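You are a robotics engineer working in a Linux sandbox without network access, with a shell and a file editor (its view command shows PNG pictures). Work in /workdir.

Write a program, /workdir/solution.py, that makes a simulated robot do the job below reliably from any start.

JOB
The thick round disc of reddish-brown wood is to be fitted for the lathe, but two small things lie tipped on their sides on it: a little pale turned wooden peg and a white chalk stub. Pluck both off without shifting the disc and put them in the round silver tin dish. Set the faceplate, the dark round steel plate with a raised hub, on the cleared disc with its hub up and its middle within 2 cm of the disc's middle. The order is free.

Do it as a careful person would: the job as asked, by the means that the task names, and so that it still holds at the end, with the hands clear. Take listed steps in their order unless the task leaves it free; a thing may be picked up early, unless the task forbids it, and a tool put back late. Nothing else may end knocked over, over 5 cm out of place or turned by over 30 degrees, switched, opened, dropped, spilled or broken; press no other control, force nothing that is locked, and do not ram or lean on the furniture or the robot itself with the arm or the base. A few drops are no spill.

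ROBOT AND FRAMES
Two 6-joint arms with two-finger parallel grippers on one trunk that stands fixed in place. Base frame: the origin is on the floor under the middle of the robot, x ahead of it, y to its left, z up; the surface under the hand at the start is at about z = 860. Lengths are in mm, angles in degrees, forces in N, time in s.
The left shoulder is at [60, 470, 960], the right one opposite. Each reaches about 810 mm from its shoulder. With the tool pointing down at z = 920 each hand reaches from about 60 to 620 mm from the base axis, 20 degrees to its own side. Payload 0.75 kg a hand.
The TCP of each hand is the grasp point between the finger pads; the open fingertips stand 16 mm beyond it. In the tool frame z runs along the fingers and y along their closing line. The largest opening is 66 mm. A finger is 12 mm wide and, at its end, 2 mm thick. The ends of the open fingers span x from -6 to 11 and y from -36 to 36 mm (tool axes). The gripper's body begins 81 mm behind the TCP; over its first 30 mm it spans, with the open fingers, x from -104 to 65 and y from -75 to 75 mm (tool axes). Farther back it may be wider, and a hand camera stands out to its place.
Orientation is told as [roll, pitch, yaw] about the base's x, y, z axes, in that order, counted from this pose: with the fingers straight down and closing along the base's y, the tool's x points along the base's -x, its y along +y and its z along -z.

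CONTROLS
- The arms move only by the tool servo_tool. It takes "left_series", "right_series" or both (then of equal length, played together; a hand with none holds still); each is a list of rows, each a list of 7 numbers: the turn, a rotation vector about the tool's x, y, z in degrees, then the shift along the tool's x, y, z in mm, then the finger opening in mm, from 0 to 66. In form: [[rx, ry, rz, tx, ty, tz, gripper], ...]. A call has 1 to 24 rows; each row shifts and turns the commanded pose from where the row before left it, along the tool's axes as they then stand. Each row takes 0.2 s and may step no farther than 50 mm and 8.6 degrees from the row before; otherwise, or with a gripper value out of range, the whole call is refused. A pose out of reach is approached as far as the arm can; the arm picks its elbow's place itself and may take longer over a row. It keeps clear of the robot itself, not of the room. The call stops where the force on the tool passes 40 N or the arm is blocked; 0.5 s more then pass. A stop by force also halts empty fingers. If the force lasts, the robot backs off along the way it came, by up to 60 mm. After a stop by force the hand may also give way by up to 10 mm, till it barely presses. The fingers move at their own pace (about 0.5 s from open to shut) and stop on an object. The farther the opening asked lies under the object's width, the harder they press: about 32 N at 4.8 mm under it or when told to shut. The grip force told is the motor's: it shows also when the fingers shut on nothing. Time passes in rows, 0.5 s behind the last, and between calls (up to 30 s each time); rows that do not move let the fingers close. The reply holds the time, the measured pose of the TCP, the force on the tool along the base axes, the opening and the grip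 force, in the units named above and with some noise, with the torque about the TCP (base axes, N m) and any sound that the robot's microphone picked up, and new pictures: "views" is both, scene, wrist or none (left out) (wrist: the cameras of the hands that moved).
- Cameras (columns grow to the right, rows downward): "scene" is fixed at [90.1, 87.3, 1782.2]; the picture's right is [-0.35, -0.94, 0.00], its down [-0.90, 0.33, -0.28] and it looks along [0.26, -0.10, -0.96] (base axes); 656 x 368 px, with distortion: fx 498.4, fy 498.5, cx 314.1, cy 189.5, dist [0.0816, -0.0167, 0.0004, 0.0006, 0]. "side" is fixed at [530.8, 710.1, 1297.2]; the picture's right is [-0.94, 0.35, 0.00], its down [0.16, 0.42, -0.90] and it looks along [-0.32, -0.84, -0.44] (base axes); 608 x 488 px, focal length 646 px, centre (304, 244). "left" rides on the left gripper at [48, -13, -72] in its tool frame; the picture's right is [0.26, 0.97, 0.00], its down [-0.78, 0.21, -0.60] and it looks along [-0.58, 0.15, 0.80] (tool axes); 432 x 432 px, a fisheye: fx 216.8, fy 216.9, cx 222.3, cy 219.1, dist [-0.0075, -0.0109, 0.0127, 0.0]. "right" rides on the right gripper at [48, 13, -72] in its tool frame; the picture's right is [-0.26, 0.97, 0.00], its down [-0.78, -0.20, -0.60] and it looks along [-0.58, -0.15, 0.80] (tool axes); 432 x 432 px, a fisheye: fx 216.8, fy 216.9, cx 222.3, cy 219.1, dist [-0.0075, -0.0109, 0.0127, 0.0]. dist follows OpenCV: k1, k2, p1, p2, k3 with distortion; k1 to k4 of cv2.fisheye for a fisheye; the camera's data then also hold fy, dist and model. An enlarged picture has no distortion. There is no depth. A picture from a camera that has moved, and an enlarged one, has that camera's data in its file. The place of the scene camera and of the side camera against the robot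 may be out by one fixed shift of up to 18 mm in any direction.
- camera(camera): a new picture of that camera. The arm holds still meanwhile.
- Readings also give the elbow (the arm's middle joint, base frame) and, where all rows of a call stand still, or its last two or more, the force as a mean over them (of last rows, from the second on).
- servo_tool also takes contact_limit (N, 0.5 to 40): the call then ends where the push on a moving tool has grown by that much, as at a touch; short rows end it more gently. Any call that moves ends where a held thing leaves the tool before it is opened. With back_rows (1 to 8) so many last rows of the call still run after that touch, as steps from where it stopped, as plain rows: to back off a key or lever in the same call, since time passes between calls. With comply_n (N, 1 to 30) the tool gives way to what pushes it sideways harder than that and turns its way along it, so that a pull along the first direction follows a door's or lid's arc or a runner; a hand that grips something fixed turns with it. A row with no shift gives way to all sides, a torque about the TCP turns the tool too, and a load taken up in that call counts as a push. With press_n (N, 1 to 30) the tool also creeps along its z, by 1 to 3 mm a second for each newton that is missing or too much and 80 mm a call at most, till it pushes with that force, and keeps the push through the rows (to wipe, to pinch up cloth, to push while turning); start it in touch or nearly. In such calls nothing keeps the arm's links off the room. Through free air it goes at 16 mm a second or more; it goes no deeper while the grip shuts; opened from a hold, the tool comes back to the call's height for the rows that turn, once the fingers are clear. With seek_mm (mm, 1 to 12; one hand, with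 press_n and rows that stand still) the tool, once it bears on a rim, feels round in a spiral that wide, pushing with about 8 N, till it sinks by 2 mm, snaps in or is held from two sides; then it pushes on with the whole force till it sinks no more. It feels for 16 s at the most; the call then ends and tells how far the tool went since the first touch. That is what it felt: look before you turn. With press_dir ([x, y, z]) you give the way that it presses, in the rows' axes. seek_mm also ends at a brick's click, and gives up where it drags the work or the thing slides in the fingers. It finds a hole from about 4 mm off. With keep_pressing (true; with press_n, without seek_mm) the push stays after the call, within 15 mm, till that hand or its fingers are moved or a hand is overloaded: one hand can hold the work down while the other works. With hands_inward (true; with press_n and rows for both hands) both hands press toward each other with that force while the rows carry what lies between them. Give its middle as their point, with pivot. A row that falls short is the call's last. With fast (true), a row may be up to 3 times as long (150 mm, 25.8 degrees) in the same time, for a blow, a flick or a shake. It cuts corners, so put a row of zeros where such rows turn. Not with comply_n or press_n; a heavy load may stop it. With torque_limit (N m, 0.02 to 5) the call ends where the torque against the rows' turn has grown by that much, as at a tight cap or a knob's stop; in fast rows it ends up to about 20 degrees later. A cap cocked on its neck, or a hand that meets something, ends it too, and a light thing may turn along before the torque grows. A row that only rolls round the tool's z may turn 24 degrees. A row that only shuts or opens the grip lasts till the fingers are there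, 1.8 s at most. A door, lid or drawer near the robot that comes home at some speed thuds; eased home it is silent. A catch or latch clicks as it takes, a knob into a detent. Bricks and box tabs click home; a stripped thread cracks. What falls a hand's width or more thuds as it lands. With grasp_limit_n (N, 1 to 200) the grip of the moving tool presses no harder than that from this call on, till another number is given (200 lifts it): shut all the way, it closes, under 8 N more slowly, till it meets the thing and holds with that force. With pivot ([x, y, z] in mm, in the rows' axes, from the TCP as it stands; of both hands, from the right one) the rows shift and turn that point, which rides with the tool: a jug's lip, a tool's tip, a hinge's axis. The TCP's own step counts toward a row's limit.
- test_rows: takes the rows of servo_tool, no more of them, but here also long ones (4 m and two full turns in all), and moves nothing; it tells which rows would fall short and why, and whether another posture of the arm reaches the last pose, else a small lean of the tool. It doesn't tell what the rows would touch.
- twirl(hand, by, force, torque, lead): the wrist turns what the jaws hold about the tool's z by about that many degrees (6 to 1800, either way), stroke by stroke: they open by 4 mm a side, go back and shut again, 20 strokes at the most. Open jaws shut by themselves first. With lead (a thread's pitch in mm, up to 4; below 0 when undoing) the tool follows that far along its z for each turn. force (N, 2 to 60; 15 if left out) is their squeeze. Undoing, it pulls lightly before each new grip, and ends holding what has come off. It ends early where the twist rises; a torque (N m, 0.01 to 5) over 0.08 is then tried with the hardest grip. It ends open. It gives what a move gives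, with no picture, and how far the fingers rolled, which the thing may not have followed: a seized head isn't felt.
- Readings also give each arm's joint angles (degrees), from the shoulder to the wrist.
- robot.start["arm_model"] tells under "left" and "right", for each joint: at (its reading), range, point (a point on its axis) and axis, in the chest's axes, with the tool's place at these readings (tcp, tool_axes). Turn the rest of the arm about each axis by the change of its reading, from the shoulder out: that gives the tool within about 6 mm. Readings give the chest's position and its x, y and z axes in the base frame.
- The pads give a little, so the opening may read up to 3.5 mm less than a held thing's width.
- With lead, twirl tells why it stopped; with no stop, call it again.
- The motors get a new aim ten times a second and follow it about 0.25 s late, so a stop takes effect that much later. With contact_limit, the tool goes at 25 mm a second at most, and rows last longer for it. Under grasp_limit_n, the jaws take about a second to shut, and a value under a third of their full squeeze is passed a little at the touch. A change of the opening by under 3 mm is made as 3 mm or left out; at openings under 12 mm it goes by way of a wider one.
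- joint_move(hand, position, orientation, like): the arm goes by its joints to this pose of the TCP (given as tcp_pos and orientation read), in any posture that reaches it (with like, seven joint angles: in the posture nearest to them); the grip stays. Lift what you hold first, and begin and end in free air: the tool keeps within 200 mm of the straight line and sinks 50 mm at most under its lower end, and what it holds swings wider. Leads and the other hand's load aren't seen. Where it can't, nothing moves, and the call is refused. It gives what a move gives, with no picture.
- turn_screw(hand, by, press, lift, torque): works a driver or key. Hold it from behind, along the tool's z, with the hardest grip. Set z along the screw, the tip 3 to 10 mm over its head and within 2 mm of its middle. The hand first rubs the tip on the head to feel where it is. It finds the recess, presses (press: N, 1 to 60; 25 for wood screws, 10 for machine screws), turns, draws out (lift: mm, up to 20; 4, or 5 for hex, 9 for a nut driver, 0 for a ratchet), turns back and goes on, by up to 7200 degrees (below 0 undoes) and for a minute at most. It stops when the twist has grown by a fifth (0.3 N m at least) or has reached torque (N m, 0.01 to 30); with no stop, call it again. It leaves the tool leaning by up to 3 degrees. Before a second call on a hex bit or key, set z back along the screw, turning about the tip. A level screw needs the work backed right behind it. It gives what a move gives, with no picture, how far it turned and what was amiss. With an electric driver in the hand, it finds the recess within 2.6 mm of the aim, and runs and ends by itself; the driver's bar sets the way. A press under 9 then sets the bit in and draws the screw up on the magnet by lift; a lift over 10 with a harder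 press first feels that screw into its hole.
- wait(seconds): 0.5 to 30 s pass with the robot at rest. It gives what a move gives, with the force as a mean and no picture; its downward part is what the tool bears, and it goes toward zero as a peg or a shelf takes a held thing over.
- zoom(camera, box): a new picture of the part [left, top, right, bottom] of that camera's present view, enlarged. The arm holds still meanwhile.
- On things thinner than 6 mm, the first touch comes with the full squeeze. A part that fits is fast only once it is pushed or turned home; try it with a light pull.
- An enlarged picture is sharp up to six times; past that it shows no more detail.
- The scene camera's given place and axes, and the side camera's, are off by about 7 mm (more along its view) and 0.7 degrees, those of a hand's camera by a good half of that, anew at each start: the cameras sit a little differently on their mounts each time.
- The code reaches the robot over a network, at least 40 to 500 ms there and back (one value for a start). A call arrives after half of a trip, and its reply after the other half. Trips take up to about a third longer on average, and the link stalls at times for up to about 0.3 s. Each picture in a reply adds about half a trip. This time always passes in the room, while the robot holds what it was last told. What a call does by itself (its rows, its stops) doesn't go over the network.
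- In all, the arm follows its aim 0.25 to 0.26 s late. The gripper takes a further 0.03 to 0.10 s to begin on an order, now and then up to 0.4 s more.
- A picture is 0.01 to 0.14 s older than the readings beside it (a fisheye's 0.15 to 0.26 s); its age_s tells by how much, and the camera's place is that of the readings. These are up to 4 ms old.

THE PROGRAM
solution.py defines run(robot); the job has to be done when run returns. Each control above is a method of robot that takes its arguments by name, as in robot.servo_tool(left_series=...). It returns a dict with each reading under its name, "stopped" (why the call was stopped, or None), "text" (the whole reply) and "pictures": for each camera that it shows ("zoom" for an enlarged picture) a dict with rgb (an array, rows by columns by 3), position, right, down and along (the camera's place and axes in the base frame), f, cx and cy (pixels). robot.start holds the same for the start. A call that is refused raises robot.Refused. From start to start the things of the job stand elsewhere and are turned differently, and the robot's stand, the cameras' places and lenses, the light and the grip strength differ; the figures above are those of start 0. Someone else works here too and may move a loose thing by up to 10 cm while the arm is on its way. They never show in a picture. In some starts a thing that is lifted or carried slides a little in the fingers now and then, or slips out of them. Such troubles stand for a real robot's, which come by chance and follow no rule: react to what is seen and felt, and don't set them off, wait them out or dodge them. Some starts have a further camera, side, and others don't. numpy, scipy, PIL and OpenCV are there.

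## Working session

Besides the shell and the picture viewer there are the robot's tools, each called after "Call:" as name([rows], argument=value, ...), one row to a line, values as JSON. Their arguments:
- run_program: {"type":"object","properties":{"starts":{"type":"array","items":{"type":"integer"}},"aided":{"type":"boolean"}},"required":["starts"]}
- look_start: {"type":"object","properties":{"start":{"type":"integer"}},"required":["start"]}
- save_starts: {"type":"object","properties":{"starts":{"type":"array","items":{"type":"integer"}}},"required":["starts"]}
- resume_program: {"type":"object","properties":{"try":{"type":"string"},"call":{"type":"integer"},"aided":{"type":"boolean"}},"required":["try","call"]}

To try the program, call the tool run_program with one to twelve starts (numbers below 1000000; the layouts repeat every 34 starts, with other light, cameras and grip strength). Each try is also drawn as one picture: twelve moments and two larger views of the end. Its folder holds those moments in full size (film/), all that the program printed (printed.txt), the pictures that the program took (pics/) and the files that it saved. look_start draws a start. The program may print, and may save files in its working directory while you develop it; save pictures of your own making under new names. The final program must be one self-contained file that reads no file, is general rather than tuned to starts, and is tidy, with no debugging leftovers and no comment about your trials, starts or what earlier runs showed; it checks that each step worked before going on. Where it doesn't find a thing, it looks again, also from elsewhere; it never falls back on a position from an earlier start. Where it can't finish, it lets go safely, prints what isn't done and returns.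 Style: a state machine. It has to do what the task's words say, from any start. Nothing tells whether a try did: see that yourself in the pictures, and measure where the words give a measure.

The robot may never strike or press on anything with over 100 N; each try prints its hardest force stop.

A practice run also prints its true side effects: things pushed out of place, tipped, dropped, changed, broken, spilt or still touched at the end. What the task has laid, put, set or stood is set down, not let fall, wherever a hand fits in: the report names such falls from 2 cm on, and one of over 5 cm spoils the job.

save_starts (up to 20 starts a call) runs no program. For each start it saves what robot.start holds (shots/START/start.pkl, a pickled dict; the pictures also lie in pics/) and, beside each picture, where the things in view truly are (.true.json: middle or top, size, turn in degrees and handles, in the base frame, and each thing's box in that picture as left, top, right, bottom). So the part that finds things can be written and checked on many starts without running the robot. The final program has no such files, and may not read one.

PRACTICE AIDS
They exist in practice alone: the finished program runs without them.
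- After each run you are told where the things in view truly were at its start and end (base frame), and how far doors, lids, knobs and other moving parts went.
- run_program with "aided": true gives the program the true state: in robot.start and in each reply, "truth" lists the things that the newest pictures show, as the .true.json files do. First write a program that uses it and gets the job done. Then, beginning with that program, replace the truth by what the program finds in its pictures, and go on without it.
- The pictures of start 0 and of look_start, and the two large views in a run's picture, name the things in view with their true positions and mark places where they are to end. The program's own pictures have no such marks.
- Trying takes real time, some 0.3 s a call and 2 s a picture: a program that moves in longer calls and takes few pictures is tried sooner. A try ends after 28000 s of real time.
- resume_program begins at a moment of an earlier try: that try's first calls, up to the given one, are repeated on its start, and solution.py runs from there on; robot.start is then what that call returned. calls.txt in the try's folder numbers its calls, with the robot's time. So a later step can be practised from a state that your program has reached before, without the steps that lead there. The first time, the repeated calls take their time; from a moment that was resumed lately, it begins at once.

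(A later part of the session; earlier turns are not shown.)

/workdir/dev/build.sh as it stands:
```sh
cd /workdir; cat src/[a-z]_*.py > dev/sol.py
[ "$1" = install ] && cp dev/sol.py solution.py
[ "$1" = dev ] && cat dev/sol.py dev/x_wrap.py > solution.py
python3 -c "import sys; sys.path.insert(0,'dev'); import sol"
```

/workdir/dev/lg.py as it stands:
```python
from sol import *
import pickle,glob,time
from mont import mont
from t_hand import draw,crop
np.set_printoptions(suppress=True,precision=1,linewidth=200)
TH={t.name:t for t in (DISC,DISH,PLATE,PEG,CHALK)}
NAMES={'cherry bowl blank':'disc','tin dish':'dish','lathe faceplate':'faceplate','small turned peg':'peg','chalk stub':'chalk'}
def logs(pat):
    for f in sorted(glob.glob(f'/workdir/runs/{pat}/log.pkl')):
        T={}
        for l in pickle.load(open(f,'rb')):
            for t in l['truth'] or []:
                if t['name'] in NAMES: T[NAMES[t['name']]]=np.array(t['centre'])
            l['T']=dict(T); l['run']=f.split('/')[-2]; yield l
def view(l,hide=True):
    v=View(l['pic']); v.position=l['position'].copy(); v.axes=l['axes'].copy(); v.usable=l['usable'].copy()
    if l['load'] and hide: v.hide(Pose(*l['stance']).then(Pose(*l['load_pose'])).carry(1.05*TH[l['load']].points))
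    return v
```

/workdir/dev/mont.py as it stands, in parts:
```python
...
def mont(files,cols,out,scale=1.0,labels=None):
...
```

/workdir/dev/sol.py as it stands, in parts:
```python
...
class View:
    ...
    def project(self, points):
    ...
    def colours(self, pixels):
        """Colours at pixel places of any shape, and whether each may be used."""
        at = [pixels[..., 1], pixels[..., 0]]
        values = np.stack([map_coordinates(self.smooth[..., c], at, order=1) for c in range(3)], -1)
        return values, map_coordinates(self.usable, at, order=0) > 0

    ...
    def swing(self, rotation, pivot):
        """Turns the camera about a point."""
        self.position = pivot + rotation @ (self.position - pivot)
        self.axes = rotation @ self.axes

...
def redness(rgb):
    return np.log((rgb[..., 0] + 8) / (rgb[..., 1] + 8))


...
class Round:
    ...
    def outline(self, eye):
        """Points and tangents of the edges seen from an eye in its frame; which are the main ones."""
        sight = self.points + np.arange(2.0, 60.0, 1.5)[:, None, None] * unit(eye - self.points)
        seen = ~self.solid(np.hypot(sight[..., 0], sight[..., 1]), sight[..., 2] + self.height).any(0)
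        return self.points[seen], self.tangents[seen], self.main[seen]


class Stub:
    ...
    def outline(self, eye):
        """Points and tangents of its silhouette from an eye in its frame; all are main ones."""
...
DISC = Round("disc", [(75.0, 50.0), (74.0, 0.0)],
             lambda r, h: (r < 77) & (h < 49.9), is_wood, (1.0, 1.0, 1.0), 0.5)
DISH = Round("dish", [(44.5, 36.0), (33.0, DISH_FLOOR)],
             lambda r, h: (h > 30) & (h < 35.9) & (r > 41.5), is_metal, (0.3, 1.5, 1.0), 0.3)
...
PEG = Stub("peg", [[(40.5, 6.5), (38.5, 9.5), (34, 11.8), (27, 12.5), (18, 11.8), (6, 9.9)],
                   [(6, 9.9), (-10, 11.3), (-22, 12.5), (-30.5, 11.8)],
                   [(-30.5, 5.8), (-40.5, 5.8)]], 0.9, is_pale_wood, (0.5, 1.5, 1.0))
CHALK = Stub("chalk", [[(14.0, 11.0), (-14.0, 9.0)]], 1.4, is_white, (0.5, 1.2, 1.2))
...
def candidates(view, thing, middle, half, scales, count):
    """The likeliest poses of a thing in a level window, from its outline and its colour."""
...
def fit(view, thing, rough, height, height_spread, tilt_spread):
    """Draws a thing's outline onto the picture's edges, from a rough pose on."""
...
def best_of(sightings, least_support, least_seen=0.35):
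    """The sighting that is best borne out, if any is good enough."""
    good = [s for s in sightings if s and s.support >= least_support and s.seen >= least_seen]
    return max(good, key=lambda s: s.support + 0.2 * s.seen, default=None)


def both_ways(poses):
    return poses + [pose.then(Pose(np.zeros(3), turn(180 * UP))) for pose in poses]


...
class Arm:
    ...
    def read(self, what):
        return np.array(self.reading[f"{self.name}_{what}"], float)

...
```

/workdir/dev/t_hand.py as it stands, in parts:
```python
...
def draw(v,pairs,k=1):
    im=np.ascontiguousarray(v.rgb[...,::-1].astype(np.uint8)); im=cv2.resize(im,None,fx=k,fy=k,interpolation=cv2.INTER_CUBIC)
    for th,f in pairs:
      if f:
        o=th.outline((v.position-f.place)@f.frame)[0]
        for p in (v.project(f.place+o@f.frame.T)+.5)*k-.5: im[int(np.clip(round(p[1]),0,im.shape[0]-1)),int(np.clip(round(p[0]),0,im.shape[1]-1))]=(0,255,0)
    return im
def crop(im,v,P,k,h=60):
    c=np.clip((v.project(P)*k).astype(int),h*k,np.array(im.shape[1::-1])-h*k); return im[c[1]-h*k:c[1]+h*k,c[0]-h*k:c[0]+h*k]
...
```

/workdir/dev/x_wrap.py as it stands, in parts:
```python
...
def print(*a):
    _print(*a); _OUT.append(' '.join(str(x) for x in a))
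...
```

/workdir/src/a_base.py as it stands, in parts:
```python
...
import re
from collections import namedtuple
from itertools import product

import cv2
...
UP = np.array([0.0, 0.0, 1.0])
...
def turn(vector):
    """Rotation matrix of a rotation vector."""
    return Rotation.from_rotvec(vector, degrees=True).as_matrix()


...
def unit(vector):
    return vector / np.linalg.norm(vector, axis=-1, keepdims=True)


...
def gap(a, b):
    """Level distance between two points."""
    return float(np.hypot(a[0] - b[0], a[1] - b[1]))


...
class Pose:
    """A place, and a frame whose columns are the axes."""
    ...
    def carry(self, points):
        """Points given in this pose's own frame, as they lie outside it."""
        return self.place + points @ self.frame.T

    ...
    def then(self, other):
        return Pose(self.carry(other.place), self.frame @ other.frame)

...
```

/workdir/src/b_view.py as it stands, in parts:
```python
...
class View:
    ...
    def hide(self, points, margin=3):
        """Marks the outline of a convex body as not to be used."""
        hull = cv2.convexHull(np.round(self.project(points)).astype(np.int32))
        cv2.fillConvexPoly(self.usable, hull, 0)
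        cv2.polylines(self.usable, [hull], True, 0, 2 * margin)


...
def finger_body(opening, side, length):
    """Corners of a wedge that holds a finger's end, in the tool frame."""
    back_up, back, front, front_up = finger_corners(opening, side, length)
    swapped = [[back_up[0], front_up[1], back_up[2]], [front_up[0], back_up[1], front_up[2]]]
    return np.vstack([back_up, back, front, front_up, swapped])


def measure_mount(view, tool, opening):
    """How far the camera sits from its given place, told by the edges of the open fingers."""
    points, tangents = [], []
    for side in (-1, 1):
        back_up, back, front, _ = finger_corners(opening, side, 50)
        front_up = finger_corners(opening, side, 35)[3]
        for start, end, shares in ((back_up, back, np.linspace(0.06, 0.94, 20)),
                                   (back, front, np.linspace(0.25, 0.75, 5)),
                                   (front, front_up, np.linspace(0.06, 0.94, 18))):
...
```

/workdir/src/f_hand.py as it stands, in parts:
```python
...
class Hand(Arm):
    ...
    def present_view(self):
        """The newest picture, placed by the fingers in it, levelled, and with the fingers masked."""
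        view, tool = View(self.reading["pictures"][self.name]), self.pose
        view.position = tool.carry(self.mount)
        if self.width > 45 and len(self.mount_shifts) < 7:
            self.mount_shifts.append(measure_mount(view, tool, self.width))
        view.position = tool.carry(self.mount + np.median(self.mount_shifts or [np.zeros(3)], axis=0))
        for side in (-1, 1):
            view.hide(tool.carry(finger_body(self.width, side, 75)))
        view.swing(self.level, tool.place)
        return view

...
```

View /workdir/start0/pics/000_scene.png

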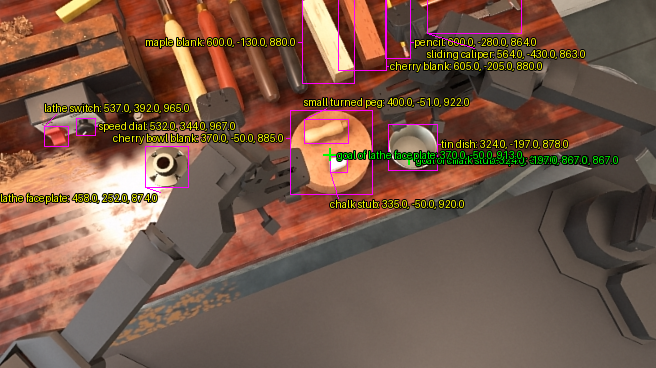

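```bash
cd /workdir && ls runs runs/011_start8 && cat runs/011_start8/trace.txt | cut -c1-170 && cat dev/t_false.py dev/t_hand.py dev/t_scene.py dev/mont.py; nproc
```

```text
runs:
003_start0
004_start0
005_start0
006_start0
006_start1
006_start2
007_start25
007_start3
007_start32
007_start6
008_start0
008_start3
009_start3
010_start0
011_start1
011_start10
011_start11
011_start12
011_start2
011_start3
011_start4
011_start5
011_start6
011_start7
011_start8
011_start9

runs/011_start8:
calls.txt
film
film.png
log.pkl
pics
printed.txt
solution.py
trace.txt
[0] survey None right t=0 w=66.0
[8] choose None right t=4 w=66.0
[8] find chalk right t=4 w=66.0
  10 see disc 0.93/0.93 [367.4   7.4 908.6] d [-2.6  7.4] bench 858.6 w 66.0 lv [0.3 2.2] az 0
  10 see chalk 0.88/0.88 [332.7   5.6 919.7] d [-2.3  5.6] bench 858.6 w 66.0 lv [0.3 2.2] az 90
[10] reach chalk right t=15 w=66.0
  12 see disc 0.98/0.89 [367.4   6.4 907.2] d [-2.6  6.4] bench 857.2 w 50.1 lv [-0.1  2.4] az 0
  12 see chalk 0.90/0.90 [332.7   4.7 918.1] d [-2.3  4.7] bench 857.2 w 50.1 lv [-0.1  2.4] az 91
  14 see disc 0.95/0.79 [367.2   6.4 906.6] d [-2.8  6.4] bench 856.6 w 50.1 lv [-0.1  3. ] az 0
  14 see chalk 0.90/0.90 [332.7   4.4 917.6] d [-2.3  4.4] bench 856.6 w 50.1 lv [-0.1  3. ] az 90
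  18 see disc 0.94/0.64 [366.8   5.9 905.4] d [-3.2  5.9] bench 855.4 w 50.1 lv [-0.8  3.9] az 0
  18 see chalk 0.90/0.90 [332.8   4.3 916.5] d [-2.2  4.3] bench 855.4 w 50.1 lv [-0.8  3.9] az 90
grasp err [ 0.6 -0.6 -1.6]
[18] grasp chalk right t=27 w=50.1
[19] carry chalk right t=30 w=18.9
  22 see dish 0.76/0.76 [ 422.2 -275.4  897. ] d [-0.8  0.6] bench 861.0 w 18.9 lv [-1.2  2.5] az 0
[22] lower chalk right t=36 w=18.9
  24 see dish 0.84/0.65 [ 422.3 -274.8  895.7] d [-0.7  1.2] bench 859.7 w 18.9 lv [-1.2  2.4] az 0
put err [-0.3  0.2  0.2]
[27] release chalk right t=43 w=18.9
  TRUE chalk [ 412. -277.  880.] -> [ 411. -279.  874.] -89.0
  31 see dish 0.75/0.86 [ 422.  -274.9  895.9] d [-1.   1.1] bench 859.9 w 66.0 lv [-0.4  2.6] az 0
[31] choose chalk right t=49 w=66.0
[31] find peg right t=49 w=66.0
  34 see disc 0.93/0.93 [366.7   7.  908.8] d [-3.3  7. ] bench 858.8 w 66.0 lv [0.1 2.4] az 0
  34 see peg 0.94/0.94 [396.5   8.2 921.1] d [-3.5  9.2] bench 858.8 w 66.0 lv [0.1 2.4] az 91
[34] reach peg right t=55 w=66.0
  36 see disc 0.94/0.89 [367.    4.6 907.4] d [-3.   4.6] bench 857.4 w 51.0 lv [0.3 2.8] az 0
  36 see peg 0.84/0.84 [397.3   6.1 919.7] d [-2.7  7.1] bench 857.4 w 51.0 lv [0.3 2.8] az 90
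  38 see disc 0.92/0.61 [367.8   4.6 907.7] d [-2.2  4.6] bench 857.7 w 51.0 lv [0.5 2.7] az 0
  38 see peg 0.83/0.83 [397.8   4.9 920.3] d [-2.2  5.9] bench 857.7 w 51.0 lv [0.5 2.7] az 91
  42 see disc 0.82/0.38 [367.6   4.7 907.6] d [-2.4  4.7] bench 857.6 w 51.0 lv [0.9 2.8] az 0
  42 see peg 0.92/0.92 [398.1   4.8 920. ] d [-1.9  5.8] bench 857.6 w 51.0 lv [0.9 2.8] az 91
grasp err [ 0.5 -1.9  0.1]
[42] grasp peg right t=67 w=51.0
[43] carry peg right t=70 w=23.4
  46 see dish 0.98/0.43 [ 423.7 -273.8  897.9] d [0.7 2.2] bench 861.9 w 23.4 lv [0.4 2.1] az 0
[46] lower peg right t=76 w=23.4
  48 see dish 1.00/0.40 [ 424.2 -274.4  896.7] d [1.2 1.6] bench 860.7 w 23.4 lv [0.3 1.7] az 0
  call 51 STOP stopped in row 4 (right hand): the force on the tool changed by as much as was asked; the commanded pose now lies on the row's line, as far along as t
put err [ 0.6 -0.6 -3.2]
[51] release peg right t=84 w=23.4
  TRUE peg [ 434. -283.  896.] -> [ 429. -283.  888.] -95.0
  TRUE chalk [ 411. -279.  874.] -> [ 407. -278.  874.] -86.0
  55 see dish 0.79/0.96 [ 421.9 -276.8  897.1] d [-1.1 -0.8] bench 861.1 w 65.4 lv [-1.2  2.7] az 0
[55] choose peg right t=89 w=65.4
[55] find faceplate right t=89 w=65.4
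  59 see faceplate 0.80/0.96 [421.  297.7 866.3] d [ 2.  -1.3] bench 858.8 w 66.0 lv [-2.  -1.3] az 0
[59] reach faceplate left t=98 w=66.0
  TRUE faceplate [419. 299. 874.] -> [423. 303. 874.] -179.0
  TRUE faceplate [423. 303. 874.] -> [484. 365. 874.] 172.0
  61 see faceplate 0.77/0.82 [485.2 364.1 867.8] d [ 1.2 -0.9] bench 860.3 w 66.0 lv [-0.9 -0.6] az 0
reach: the faceplate has moved
[61] recover faceplate left t=102 w=66.0
[61] give_up faceplate left t=102 w=66.0
Not done: ['faceplate']
from lg import *
import sys
R={k:[] for k in TH}; I={k:[] for k in TH}
rng=np.random.default_rng(0)
for l in logs('011_*'):
    if l['load'] or l['state'] not in ('find','release','give_up'): continue
    v=view(l); P=Pose(*l['stance']); c=P.place+P.frame[:,2]*(P.place[2]-870)/-P.frame[2,2]
    for n,th in TH.items():
        m=np.r_[c[:2],l['bench']+th.height]
        sc=np.arange(.85,1.16,.03) if isinstance(th,Round) else [.94,1,1.06]
        C=candidates(v,th,m,130,sc,4)
        if isinstance(th,Stub): C=both_ways(C)
        for q in C:
            f=fit(v,th,q,m[2],12 if isinstance(th,Round) else 5,3 if isinstance(th,Round) else 1)
            if not f or f.seen<.3: continue
            true=np.linalg.norm(v.project(f.place)-v.project(l['T'][n]))<(60 if isinstance(th,Round) else 35) if n in l['T'] else False
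            if not true: R[n].append(f.support); I[n].append((f.support,crop(draw(v,[(th,f)],2),v,f.place,2,50),f'{n} {f.support:.2f}/{f.seen:.2f}'))
ims=[];lab=[]
for n in TH:
    print(n,len(R[n]),np.sort(R[n])[::-1][:12]*100)
    for s,im,t in sorted(I[n],key=lambda x:-x[0])[:7]: ims.append(im); lab.append(t)
    while len(ims)%7: ims.append(ims[-1]*0); lab.append('')
mont(ims,7,'m.png',1,labels=lab)
from sol import *
import geo,time,pickle,glob
from mont import mont
np.set_printoptions(suppress=True,precision=1,linewidth=200)
N={'disc':'cherry bowl blank','dish':'tin dish','faceplate':'lathe faceplate','peg':'small turned peg','chalk':'chalk stub'}
def hview(p,shift=None):
    v=View(p['pic']); P,R=p['pose']; sd=-1 if p['h']=='left' else 1
    v.position=P+R@(np.array([48,13*sd,-72.])+(0 if shift is None else shift))
    if shift is not None:
        for s in (-1,1): v.hide(P+finger_body(p['width'],s,60)@R.T)
    return v
def draw(v,pairs,k=1):
    im=np.ascontiguousarray(v.rgb[...,::-1].astype(np.uint8)); im=cv2.resize(im,None,fx=k,fy=k,interpolation=cv2.INTER_CUBIC)
    for th,f in pairs:
      if f:
        o=th.outline((v.position-f.place)@f.frame)[0]
        for p in (v.project(f.place+o@f.frame.T)+.5)*k-.5: im[int(np.clip(round(p[1]),0,im.shape[0]-1)),int(np.clip(round(p[0]),0,im.shape[1]-1))]=(0,255,0)
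    return im
def crop(im,v,P,k,h=60):
    c=np.clip((v.project(P)*k).astype(int),h*k,np.array(im.shape[1::-1])-h*k); return im[c[1]-h*k:c[1]+h*k,c[0]-h*k:c[0]+h*k]
def best(L): return max([x for x in L if x],key=lambda x:x.support,default=None)
if __name__=='__main__':
  ims=[]
  for s in (3,6,25,32):
    L=pickle.load(open(glob.glob(f'../runs/007_start{s}/**/log.pkl',recursive=True)[0],'rb')); T=geo.load(s)[1]
    M={}
    for h in ('left','right'):
        m=[measure_mount(hview(p),*p['pose'],p['width'])[0] for p in L['pics'] if p['h']==h and p['tag']!='scene' and p['width']>60]
        M[h]=np.median(m,0)
    for p in L['pics'][1:]:
        v=hview(p,M[p['h']]); th=DISH if 'dish' in p['tag'] else PLATE if 'plate' in p['tag'] else DISC
        t=np.array([*T[N[th.name]]['centre'][:2],860+th.height]); t0=time.time()
        f=best(fit(v,th,q,t[2],12,4) for q in candidates(v,th,t,60,np.arange(.85,1.16,.03),2))
        if not f: print(s,p['tag'],'none'); continue
        up=f.frame[:,2]; lv=turn(np.degrees(np.cross(up,UP))); P=p['pose'][0]; v.swing(lv,P); c=P+lv@(f.place-P)
        o=f"{s} {p['tag'][-10:]:10s} {f.support:.2f} {f.seen:.2f} tilt {turn_vector(lv)[:2]} d {c-t}"
        if th is DISC:
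            for sm in (PEG,CHALK):
                m=c+sm.height*UP
                g=best(fit(v,sm,q,m[2],0.5,0.5) for q in candidates(v,sm,m,70,[1.0],2))
                o+=f' | {sm.name} '+(f"{g.support:.2f} {(g.place-c-T[N[sm.name]]['centre']+t)[:2]} {g.azimuth:.0f}" if g else 'none')
                if g and s in (3,32): ims.append(crop(draw(v,[(sm,g)],2),v,g.place,2))
        print(o,round(time.time()-t0,1))
  mont(ims,5,'m.png',1.2,labels=['']*99)
from sol import *
import geo,time
from mont import mont
N={'disc':'cherry bowl blank','dish':'tin dish','faceplate':'lathe faceplate'}
for s in range(40):
    st,T=geo.load(s); v=View(st['pictures']['scene']); out=''
    t0=time.time()
    for th in (DISC,DISH,PLATE):
        c=round_candidates(v,th,[400,30,0],(260,500),[1.0],3)
        f=[fit_round(v,th,p,0.3,5) for p in c]; f=[x for x in f if x]
        out+=f' |{th.name[:4]} '+' '.join(f"{'*' if gap(x.place,T[N[th.name]]['centre'])<45 else ''}{x.support:.2f}" for x in f)
    print(s,out,round(time.time()-t0,1))
import sys,cv2,numpy as np
def mont(files,cols,out,scale=1.0,labels=None):
    ims=[cv2.imread(f) if isinstance(f,str) else f for f in files]
    ims=[cv2.resize(i,None,fx=scale,fy=scale,interpolation=cv2.INTER_AREA if scale<1 else cv2.INTER_CUBIC) for i in ims]
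    h=max(i.shape[0] for i in ims); w=max(i.shape[1] for i in ims)
    rows=(len(ims)+cols-1)//cols
    M=np.zeros((rows*h,cols*w,3),np.uint8)
    for k,i in enumerate(ims):
        r,c=divmod(k,cols); M[r*h:r*h+i.shape[0],c*w:c*w+i.shape[1]]=i
        l=labels[k] if labels else (files[k][-28:] if isinstance(files[k],str) else '')
        cv2.putText(M,str(l),(c*w+3,r*h+14),0,0.45,(0,255,255),1)
    cv2.imwrite(out,M)
if __name__=='__main__':
    mont(sys.argv[4:],int(sys.argv[2]),sys.argv[1],float(sys.argv[3]))
2
```

```bash
cd /workdir && cp src/h_job.py dev/old_h_job.py && sh dev/build.sh && cd dev && cat > t_indish.py <<'EOF'
from lg import *
import sys
ims=[];lab=[]
for l in logs(sys.argv[1]):
    if l['load'] or l['state'] not in ('release','confirm') or l['hand']!='right': continue
    v=view(l); K={n:Pose(*p) for n,p in l['known'].items()}
    m=K['dish'].place
    d=best_of([fit(v,DISH,q,m[2],4,1.5) for q in [K['dish']]],0.3,.2)
    if not d: print('no dish'); continue
    R=turn(np.degrees(np.cross(d.frame[:,2],UP))); P=l['stance'][0]; v.swing(R,P); c=P+R@(d.place-P)
    out=f"{l['run']} dish {d.support:.2f}/{d.seen:.2f}"; pairs=[]
    for th in (CHALK,PEG):
        if l['lies_on'][th.name]!='dish': continue
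        z=c[2]-33+th.height+(12 if th is PEG else 2); mid=np.r_[c[:2],z]
        C=both_ways(candidates(v,th,mid,36,[1.0],3))
        if th is PEG: C=[q.then(Pose(np.zeros(3),turn([0,t,0]))) for q in C for t in (-18,18)]
        C+=both_ways([K[th.name]])
        F=[fit(v,th,q,z,5,10) for q in C]
        f=best_of(F,0,0.2)
        if f:
            out+=f" | {th.name} {f.support:.2f}/{f.seen:.2f} err {f.place-c-(l['T'][th.name]-l['T']['dish']-[0,0,18])} pitch {np.degrees(np.arcsin(f.frame[2,0])):.0f}"
            pairs.append((th,f))
    print(out); ims.append(crop(draw(v,pairs,2),v,c-[0,0,20],2,65)); lab.append(l['run'][4:])
mont(ims,6,'m.png',1,labels=lab)
EOF
python3 t_indish.py '011_*'
```

```text
011_start1 dish 0.87/0.93 | chalk 0.88/0.88 err [ 0.8  0.1 -0.6] pitch -17
011_start10 dish 0.93/0.96 | chalk 0.86/0.86 err [ 0.8  0.3 -2.2] pitch -5
011_start12 dish 0.87/0.93 | chalk 0.90/0.90 err [ 1.3  0.8 -3.2] pitch -20
011_start12 dish 0.70/0.72 | chalk 0.83/0.83 err [ 1.3  2.2 -2.2] pitch 16 | peg 0.80/0.80 err [0.5 1.5 3. ] pitch -26
011_start2 dish 0.83/0.88 | chalk 0.84/0.84 err [ 2.7  2.8 -6. ] pitch -8
011_start2 dish 0.66/0.82 | chalk 0.73/0.73 err [-0.2  1.5  3.2] pitch 4 | peg 0.92/0.92 err [0.7 5.  0.9] pitch 29
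011_start5 dish 0.85/0.90 | chalk 0.83/0.83 err [ 2.2  0.4 -3.5] pitch -19
011_start5 dish 0.88/0.92 | chalk 0.69/0.69 err [-0.9 -1.4  3.4] pitch -2 | peg 0.86/0.86 err [ 2.1  1.  -2.3] pitch -23
011_start6 dish 0.83/0.90 | chalk 0.80/0.80 err [0.7 0.9 0.6] pitch -17
011_start7 dish 0.86/0.88 | chalk 0.71/0.71 err [-0.9  1.3  1. ] pitch -4
011_start7 dish 0.64/0.86 | chalk 0.76/0.76 err [ 0.5  0.6 -2.4] pitch 5 | peg 0.93/0.93 err [ 1.   1.8 -2.4] pitch -23
011_start8 dish 0.78/0.82 | chalk 0.84/0.84 err [ 2.1  1.2 -4.8] pitch -20
011_start8 dish 0.89/0.96 | chalk 0.76/0.76 err [-0.3 -0.4  4.2] pitch 3 | peg 0.86/0.86 err [-0.   1.3  3.4] pitch -28
011_start9 dish 0.86/0.92 | chalk 0.88/0.88 err [ 1.8  1.3 -5.6] pitch -20
011_start9 dish 0.90/0.93 | chalk 0.88/0.88 err [ 2.   0.9 -6. ] pitch -21 | peg 0.88/0.88 err [0.4 0.4 4. ] pitch -28
```

View /workdir/dev/m.png

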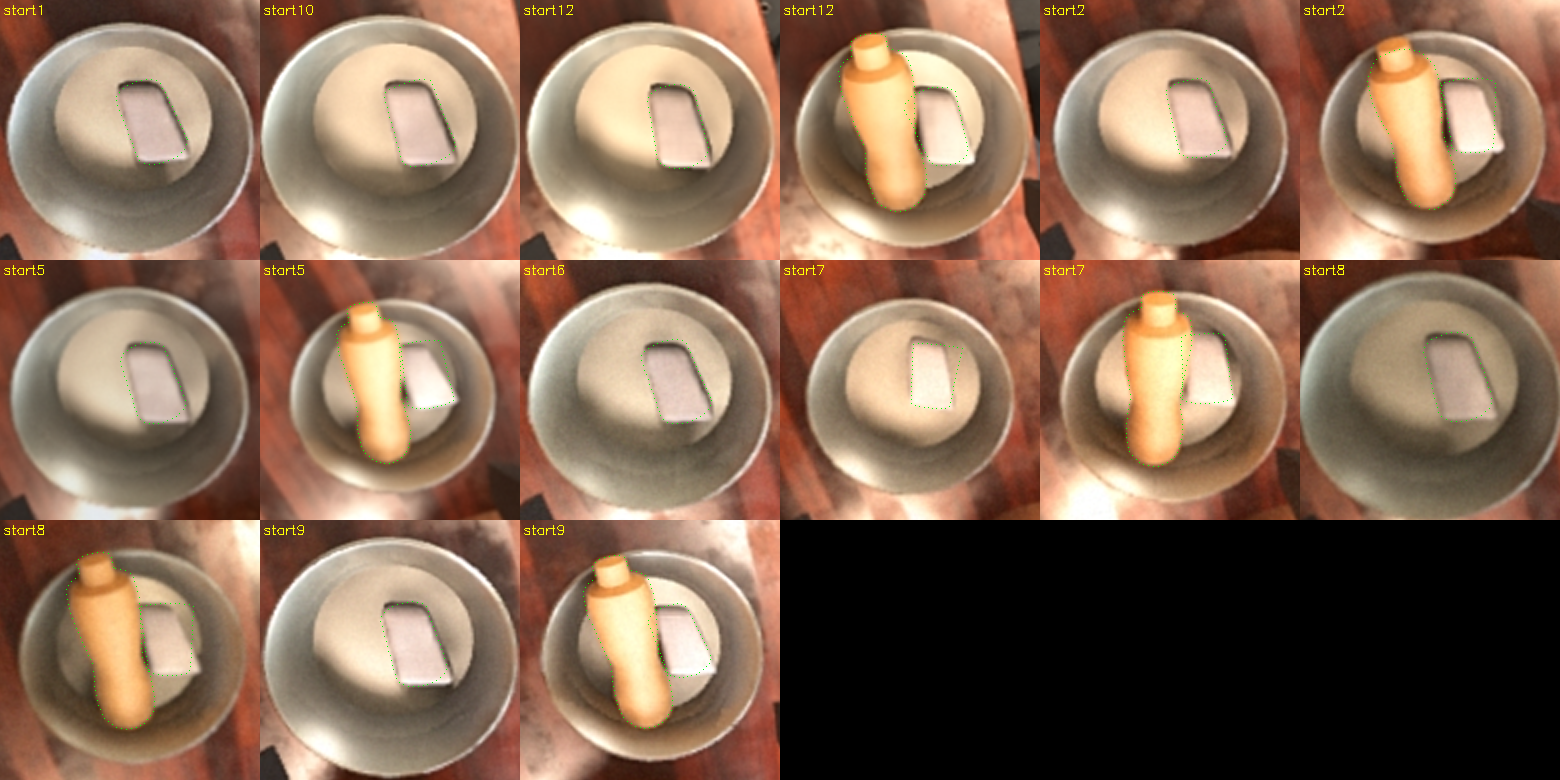

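```bash
cd /workdir/dev && cat > t_empty.py <<'EOF'
from lg import *
import sys
R={}; I=[]
def benchy(v,th,s):
    o=th.outline((v.position-s.place)@s.frame)[0]
    a,u=v.colours(v.project(s.carry(o+5*unit(o))))
    return (u&(redness(a)>.25)).mean()
for l in logs(sys.argv[1]):
    v=view(l); K={n:Pose(*p) for n,p in l['known'].items()}
    for base in (DISH,DISC):
        m=K[base.name].place
        if gap(m,l['stance'][0])>170 or l['state']=='reach': continue
        d=best_of([fit(v,base,K[base.name],m[2],6,2)],0.6,.35)
        if not d: continue
        v=view(l); Rr=turn(np.degrees(np.cross(d.frame[:,2],UP))); P=l['stance'][0]; v.swing(Rr,P); c=P+Rr@(d.place-P)
        for th in (CHALK,PEG):
            if l['lies_on'][th.name]==base.name and l['load']!=th.name: continue
            z=c[2]-33+th.height+(12 if th is PEG else 2) if base is DISH else c[2]+th.height; mid=np.r_[c[:2],z]
            C=both_ways(candidates(v,th,mid,base.radius-8,[1.0],3))
            if th is PEG and base is DISH: C=[q.then(Pose(np.zeros(3),turn([0,t,0]))) for q in C for t in (-18,18)]
            F=[fit(v,th,q,z,*((5,10 if th is PEG else 3) if base is DISH else (.5,.5))) for q in C]
            f=best_of([f for f in F if f and gap(f.place,c)<base.radius-8],0,0.35)
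            if f: R.setdefault((base.name,th.name),[]).append((round(f.support,2),round(f.seen,2))); I.append((f.support,crop(draw(v,[(th,f)],2),v,f.place,2,50),f'{base.name} {th.name} {f.support:.2f}/{f.seen:.2f}'))
for k,r in R.items(): print(k,len(r),[(float(a),float(b)) for a,b in sorted(r)[::-1][:10]])
I.sort(key=lambda x:-x[0]); mont([i[1] for i in I[:14]],7,'m.png',1,labels=[i[2] for i in I[:14]])
EOF
python3 t_empty.py '011_*'
```

```text
('dish', 'chalk') 11 [(0.47, 0.47), (0.47, 0.47), (0.45, 0.45), (0.45, 0.37), (0.43, 0.43), (0.43, 0.43), (0.4, 0.4), (0.39, 0.39), (0.38, 0.38), (0.37, 0.37)]
('dish', 'peg') 15 [(0.52, 0.52), (0.52, 0.52), (0.49, 0.49), (0.46, 0.46), (0.45, 0.45), (0.44, 0.35), (0.43, 0.38), (0.43, 0.36), (0.42, 0.46), (0.42, 0.42)]
('disc', 'peg') 2 [(0.41, 0.41), (0.38, 0.38)]
('disc', 'chalk') 3 [(0.59, 0.46), (0.55, 0.65), (0.41, 0.48)]
```

View /workdir/dev/m.png

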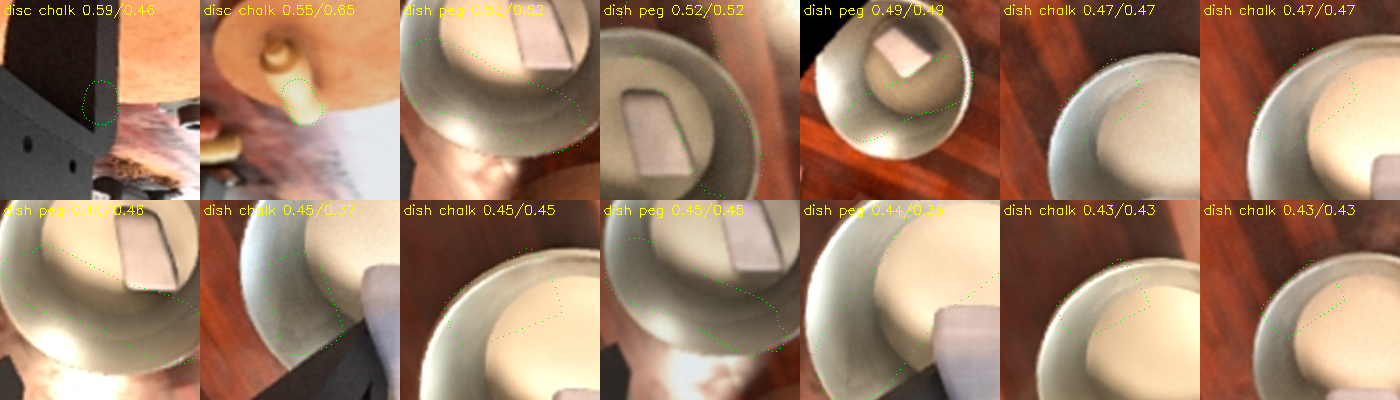

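```bash
cd /workdir/dev && cat > t_mask.py <<'EOF'
from lg import *
ims=[]
L=[l for l in logs('011_start9')]
for i in (0,3,4,6,11,12,14,17):
    l=L[i]; v=view(l); im=v.rgb[...,::-1].copy(); im[v.usable==0]=im[v.usable==0]*.6+[0,70,0]; ims.append(im.astype(np.uint8))
mont(ims,4,'m.png',.9,labels=['']*9)
EOF
python3 t_mask.py
```

```text
(no output)
```

View /workdir/dev/m.png

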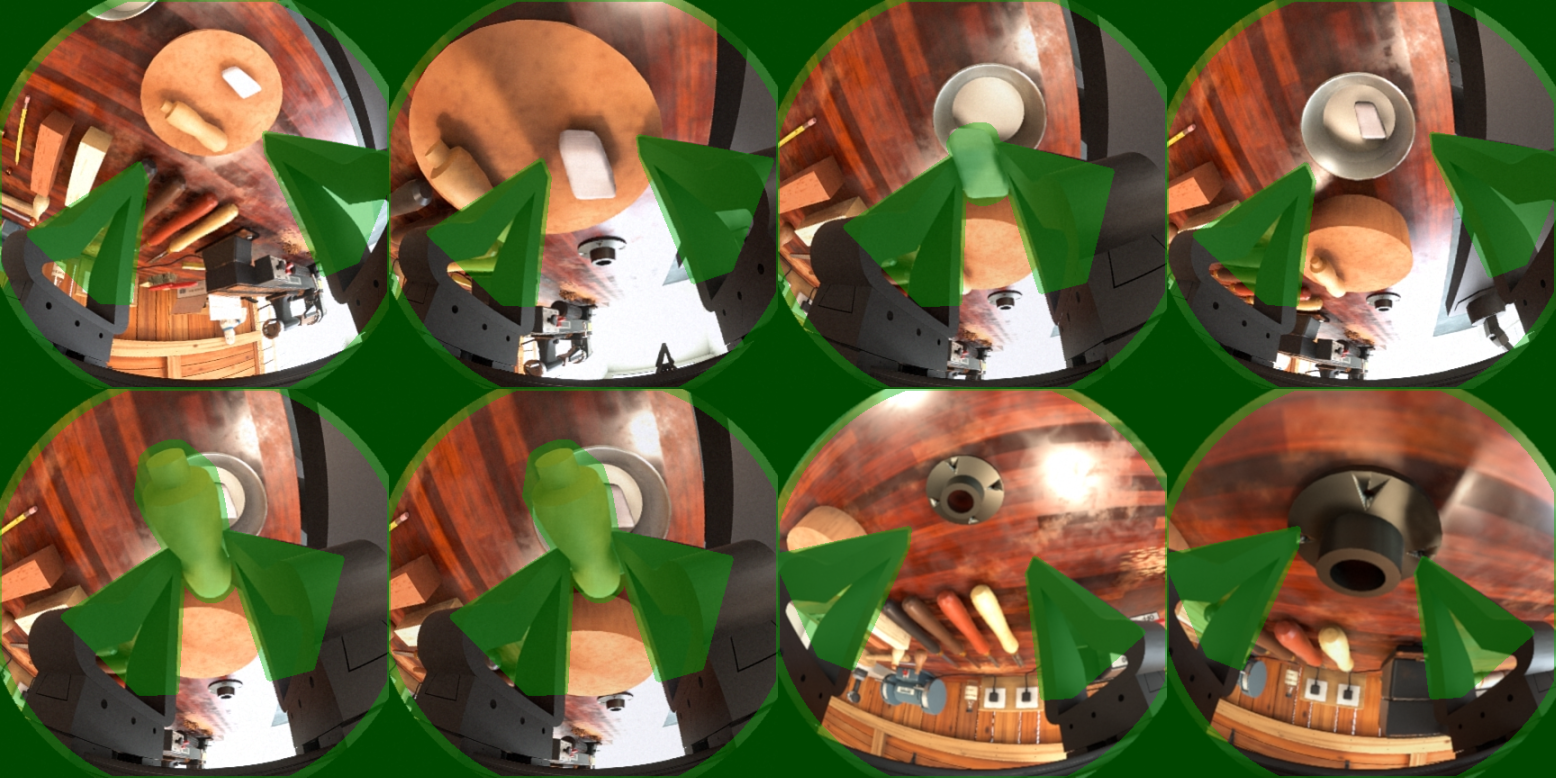

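```bash
cd /workdir && python3 - <<'EOF'
import re
def sub(f,a,b):
    s=open(f).read(); assert s.count(a)==1,(f,a,s.count(a)); open(f,'w').write(s.replace(a,b))
sub('src/a_base.py','from collections import namedtuple\n','from collections import namedtuple\nfrom contextlib import suppress\n')
sub('src/b_view.py','''def measure_mount(''','''def finger_root(opening, side):
    """Corners of a box that holds the slide on which a finger sits, in the tool frame."""
    return np.array(list(product((-50, 27), side * (opening / 2 + np.array([7, 75])), (-52, -80))))


def measure_mount(''')
sub('src/f_hand.py','''            view.hide(tool.carry(finger_body(self.width, side, 75)))
''','''            view.hide(tool.carry(finger_body(self.width, side, 75)))
            view.hide(tool.carry(finger_root(self.width, side)))
''')
EOF
sh dev/build.sh; cd dev; cat > t_mask.py <<'EOF'
from lg import *
ims=[]
L=[l for l in logs('011_start9')]
for i in (0,3,4,6,11,12,14,17):
    l=L[i]; v=view(l)
    for s in (-1,1): v.hide(Pose(*l['stance']).carry(finger_root(l['width'],s)))
    im=v.rgb[...,::-1].copy(); im[v.usable==0]=im[v.usable==0]*.6+[0,70,0]; ims.append(im.astype(np.uint8))
mont(ims,4,'m.png',.6,labels=['']*9)
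EOF
python3 t_mask.py
```

```text
(no output)
```

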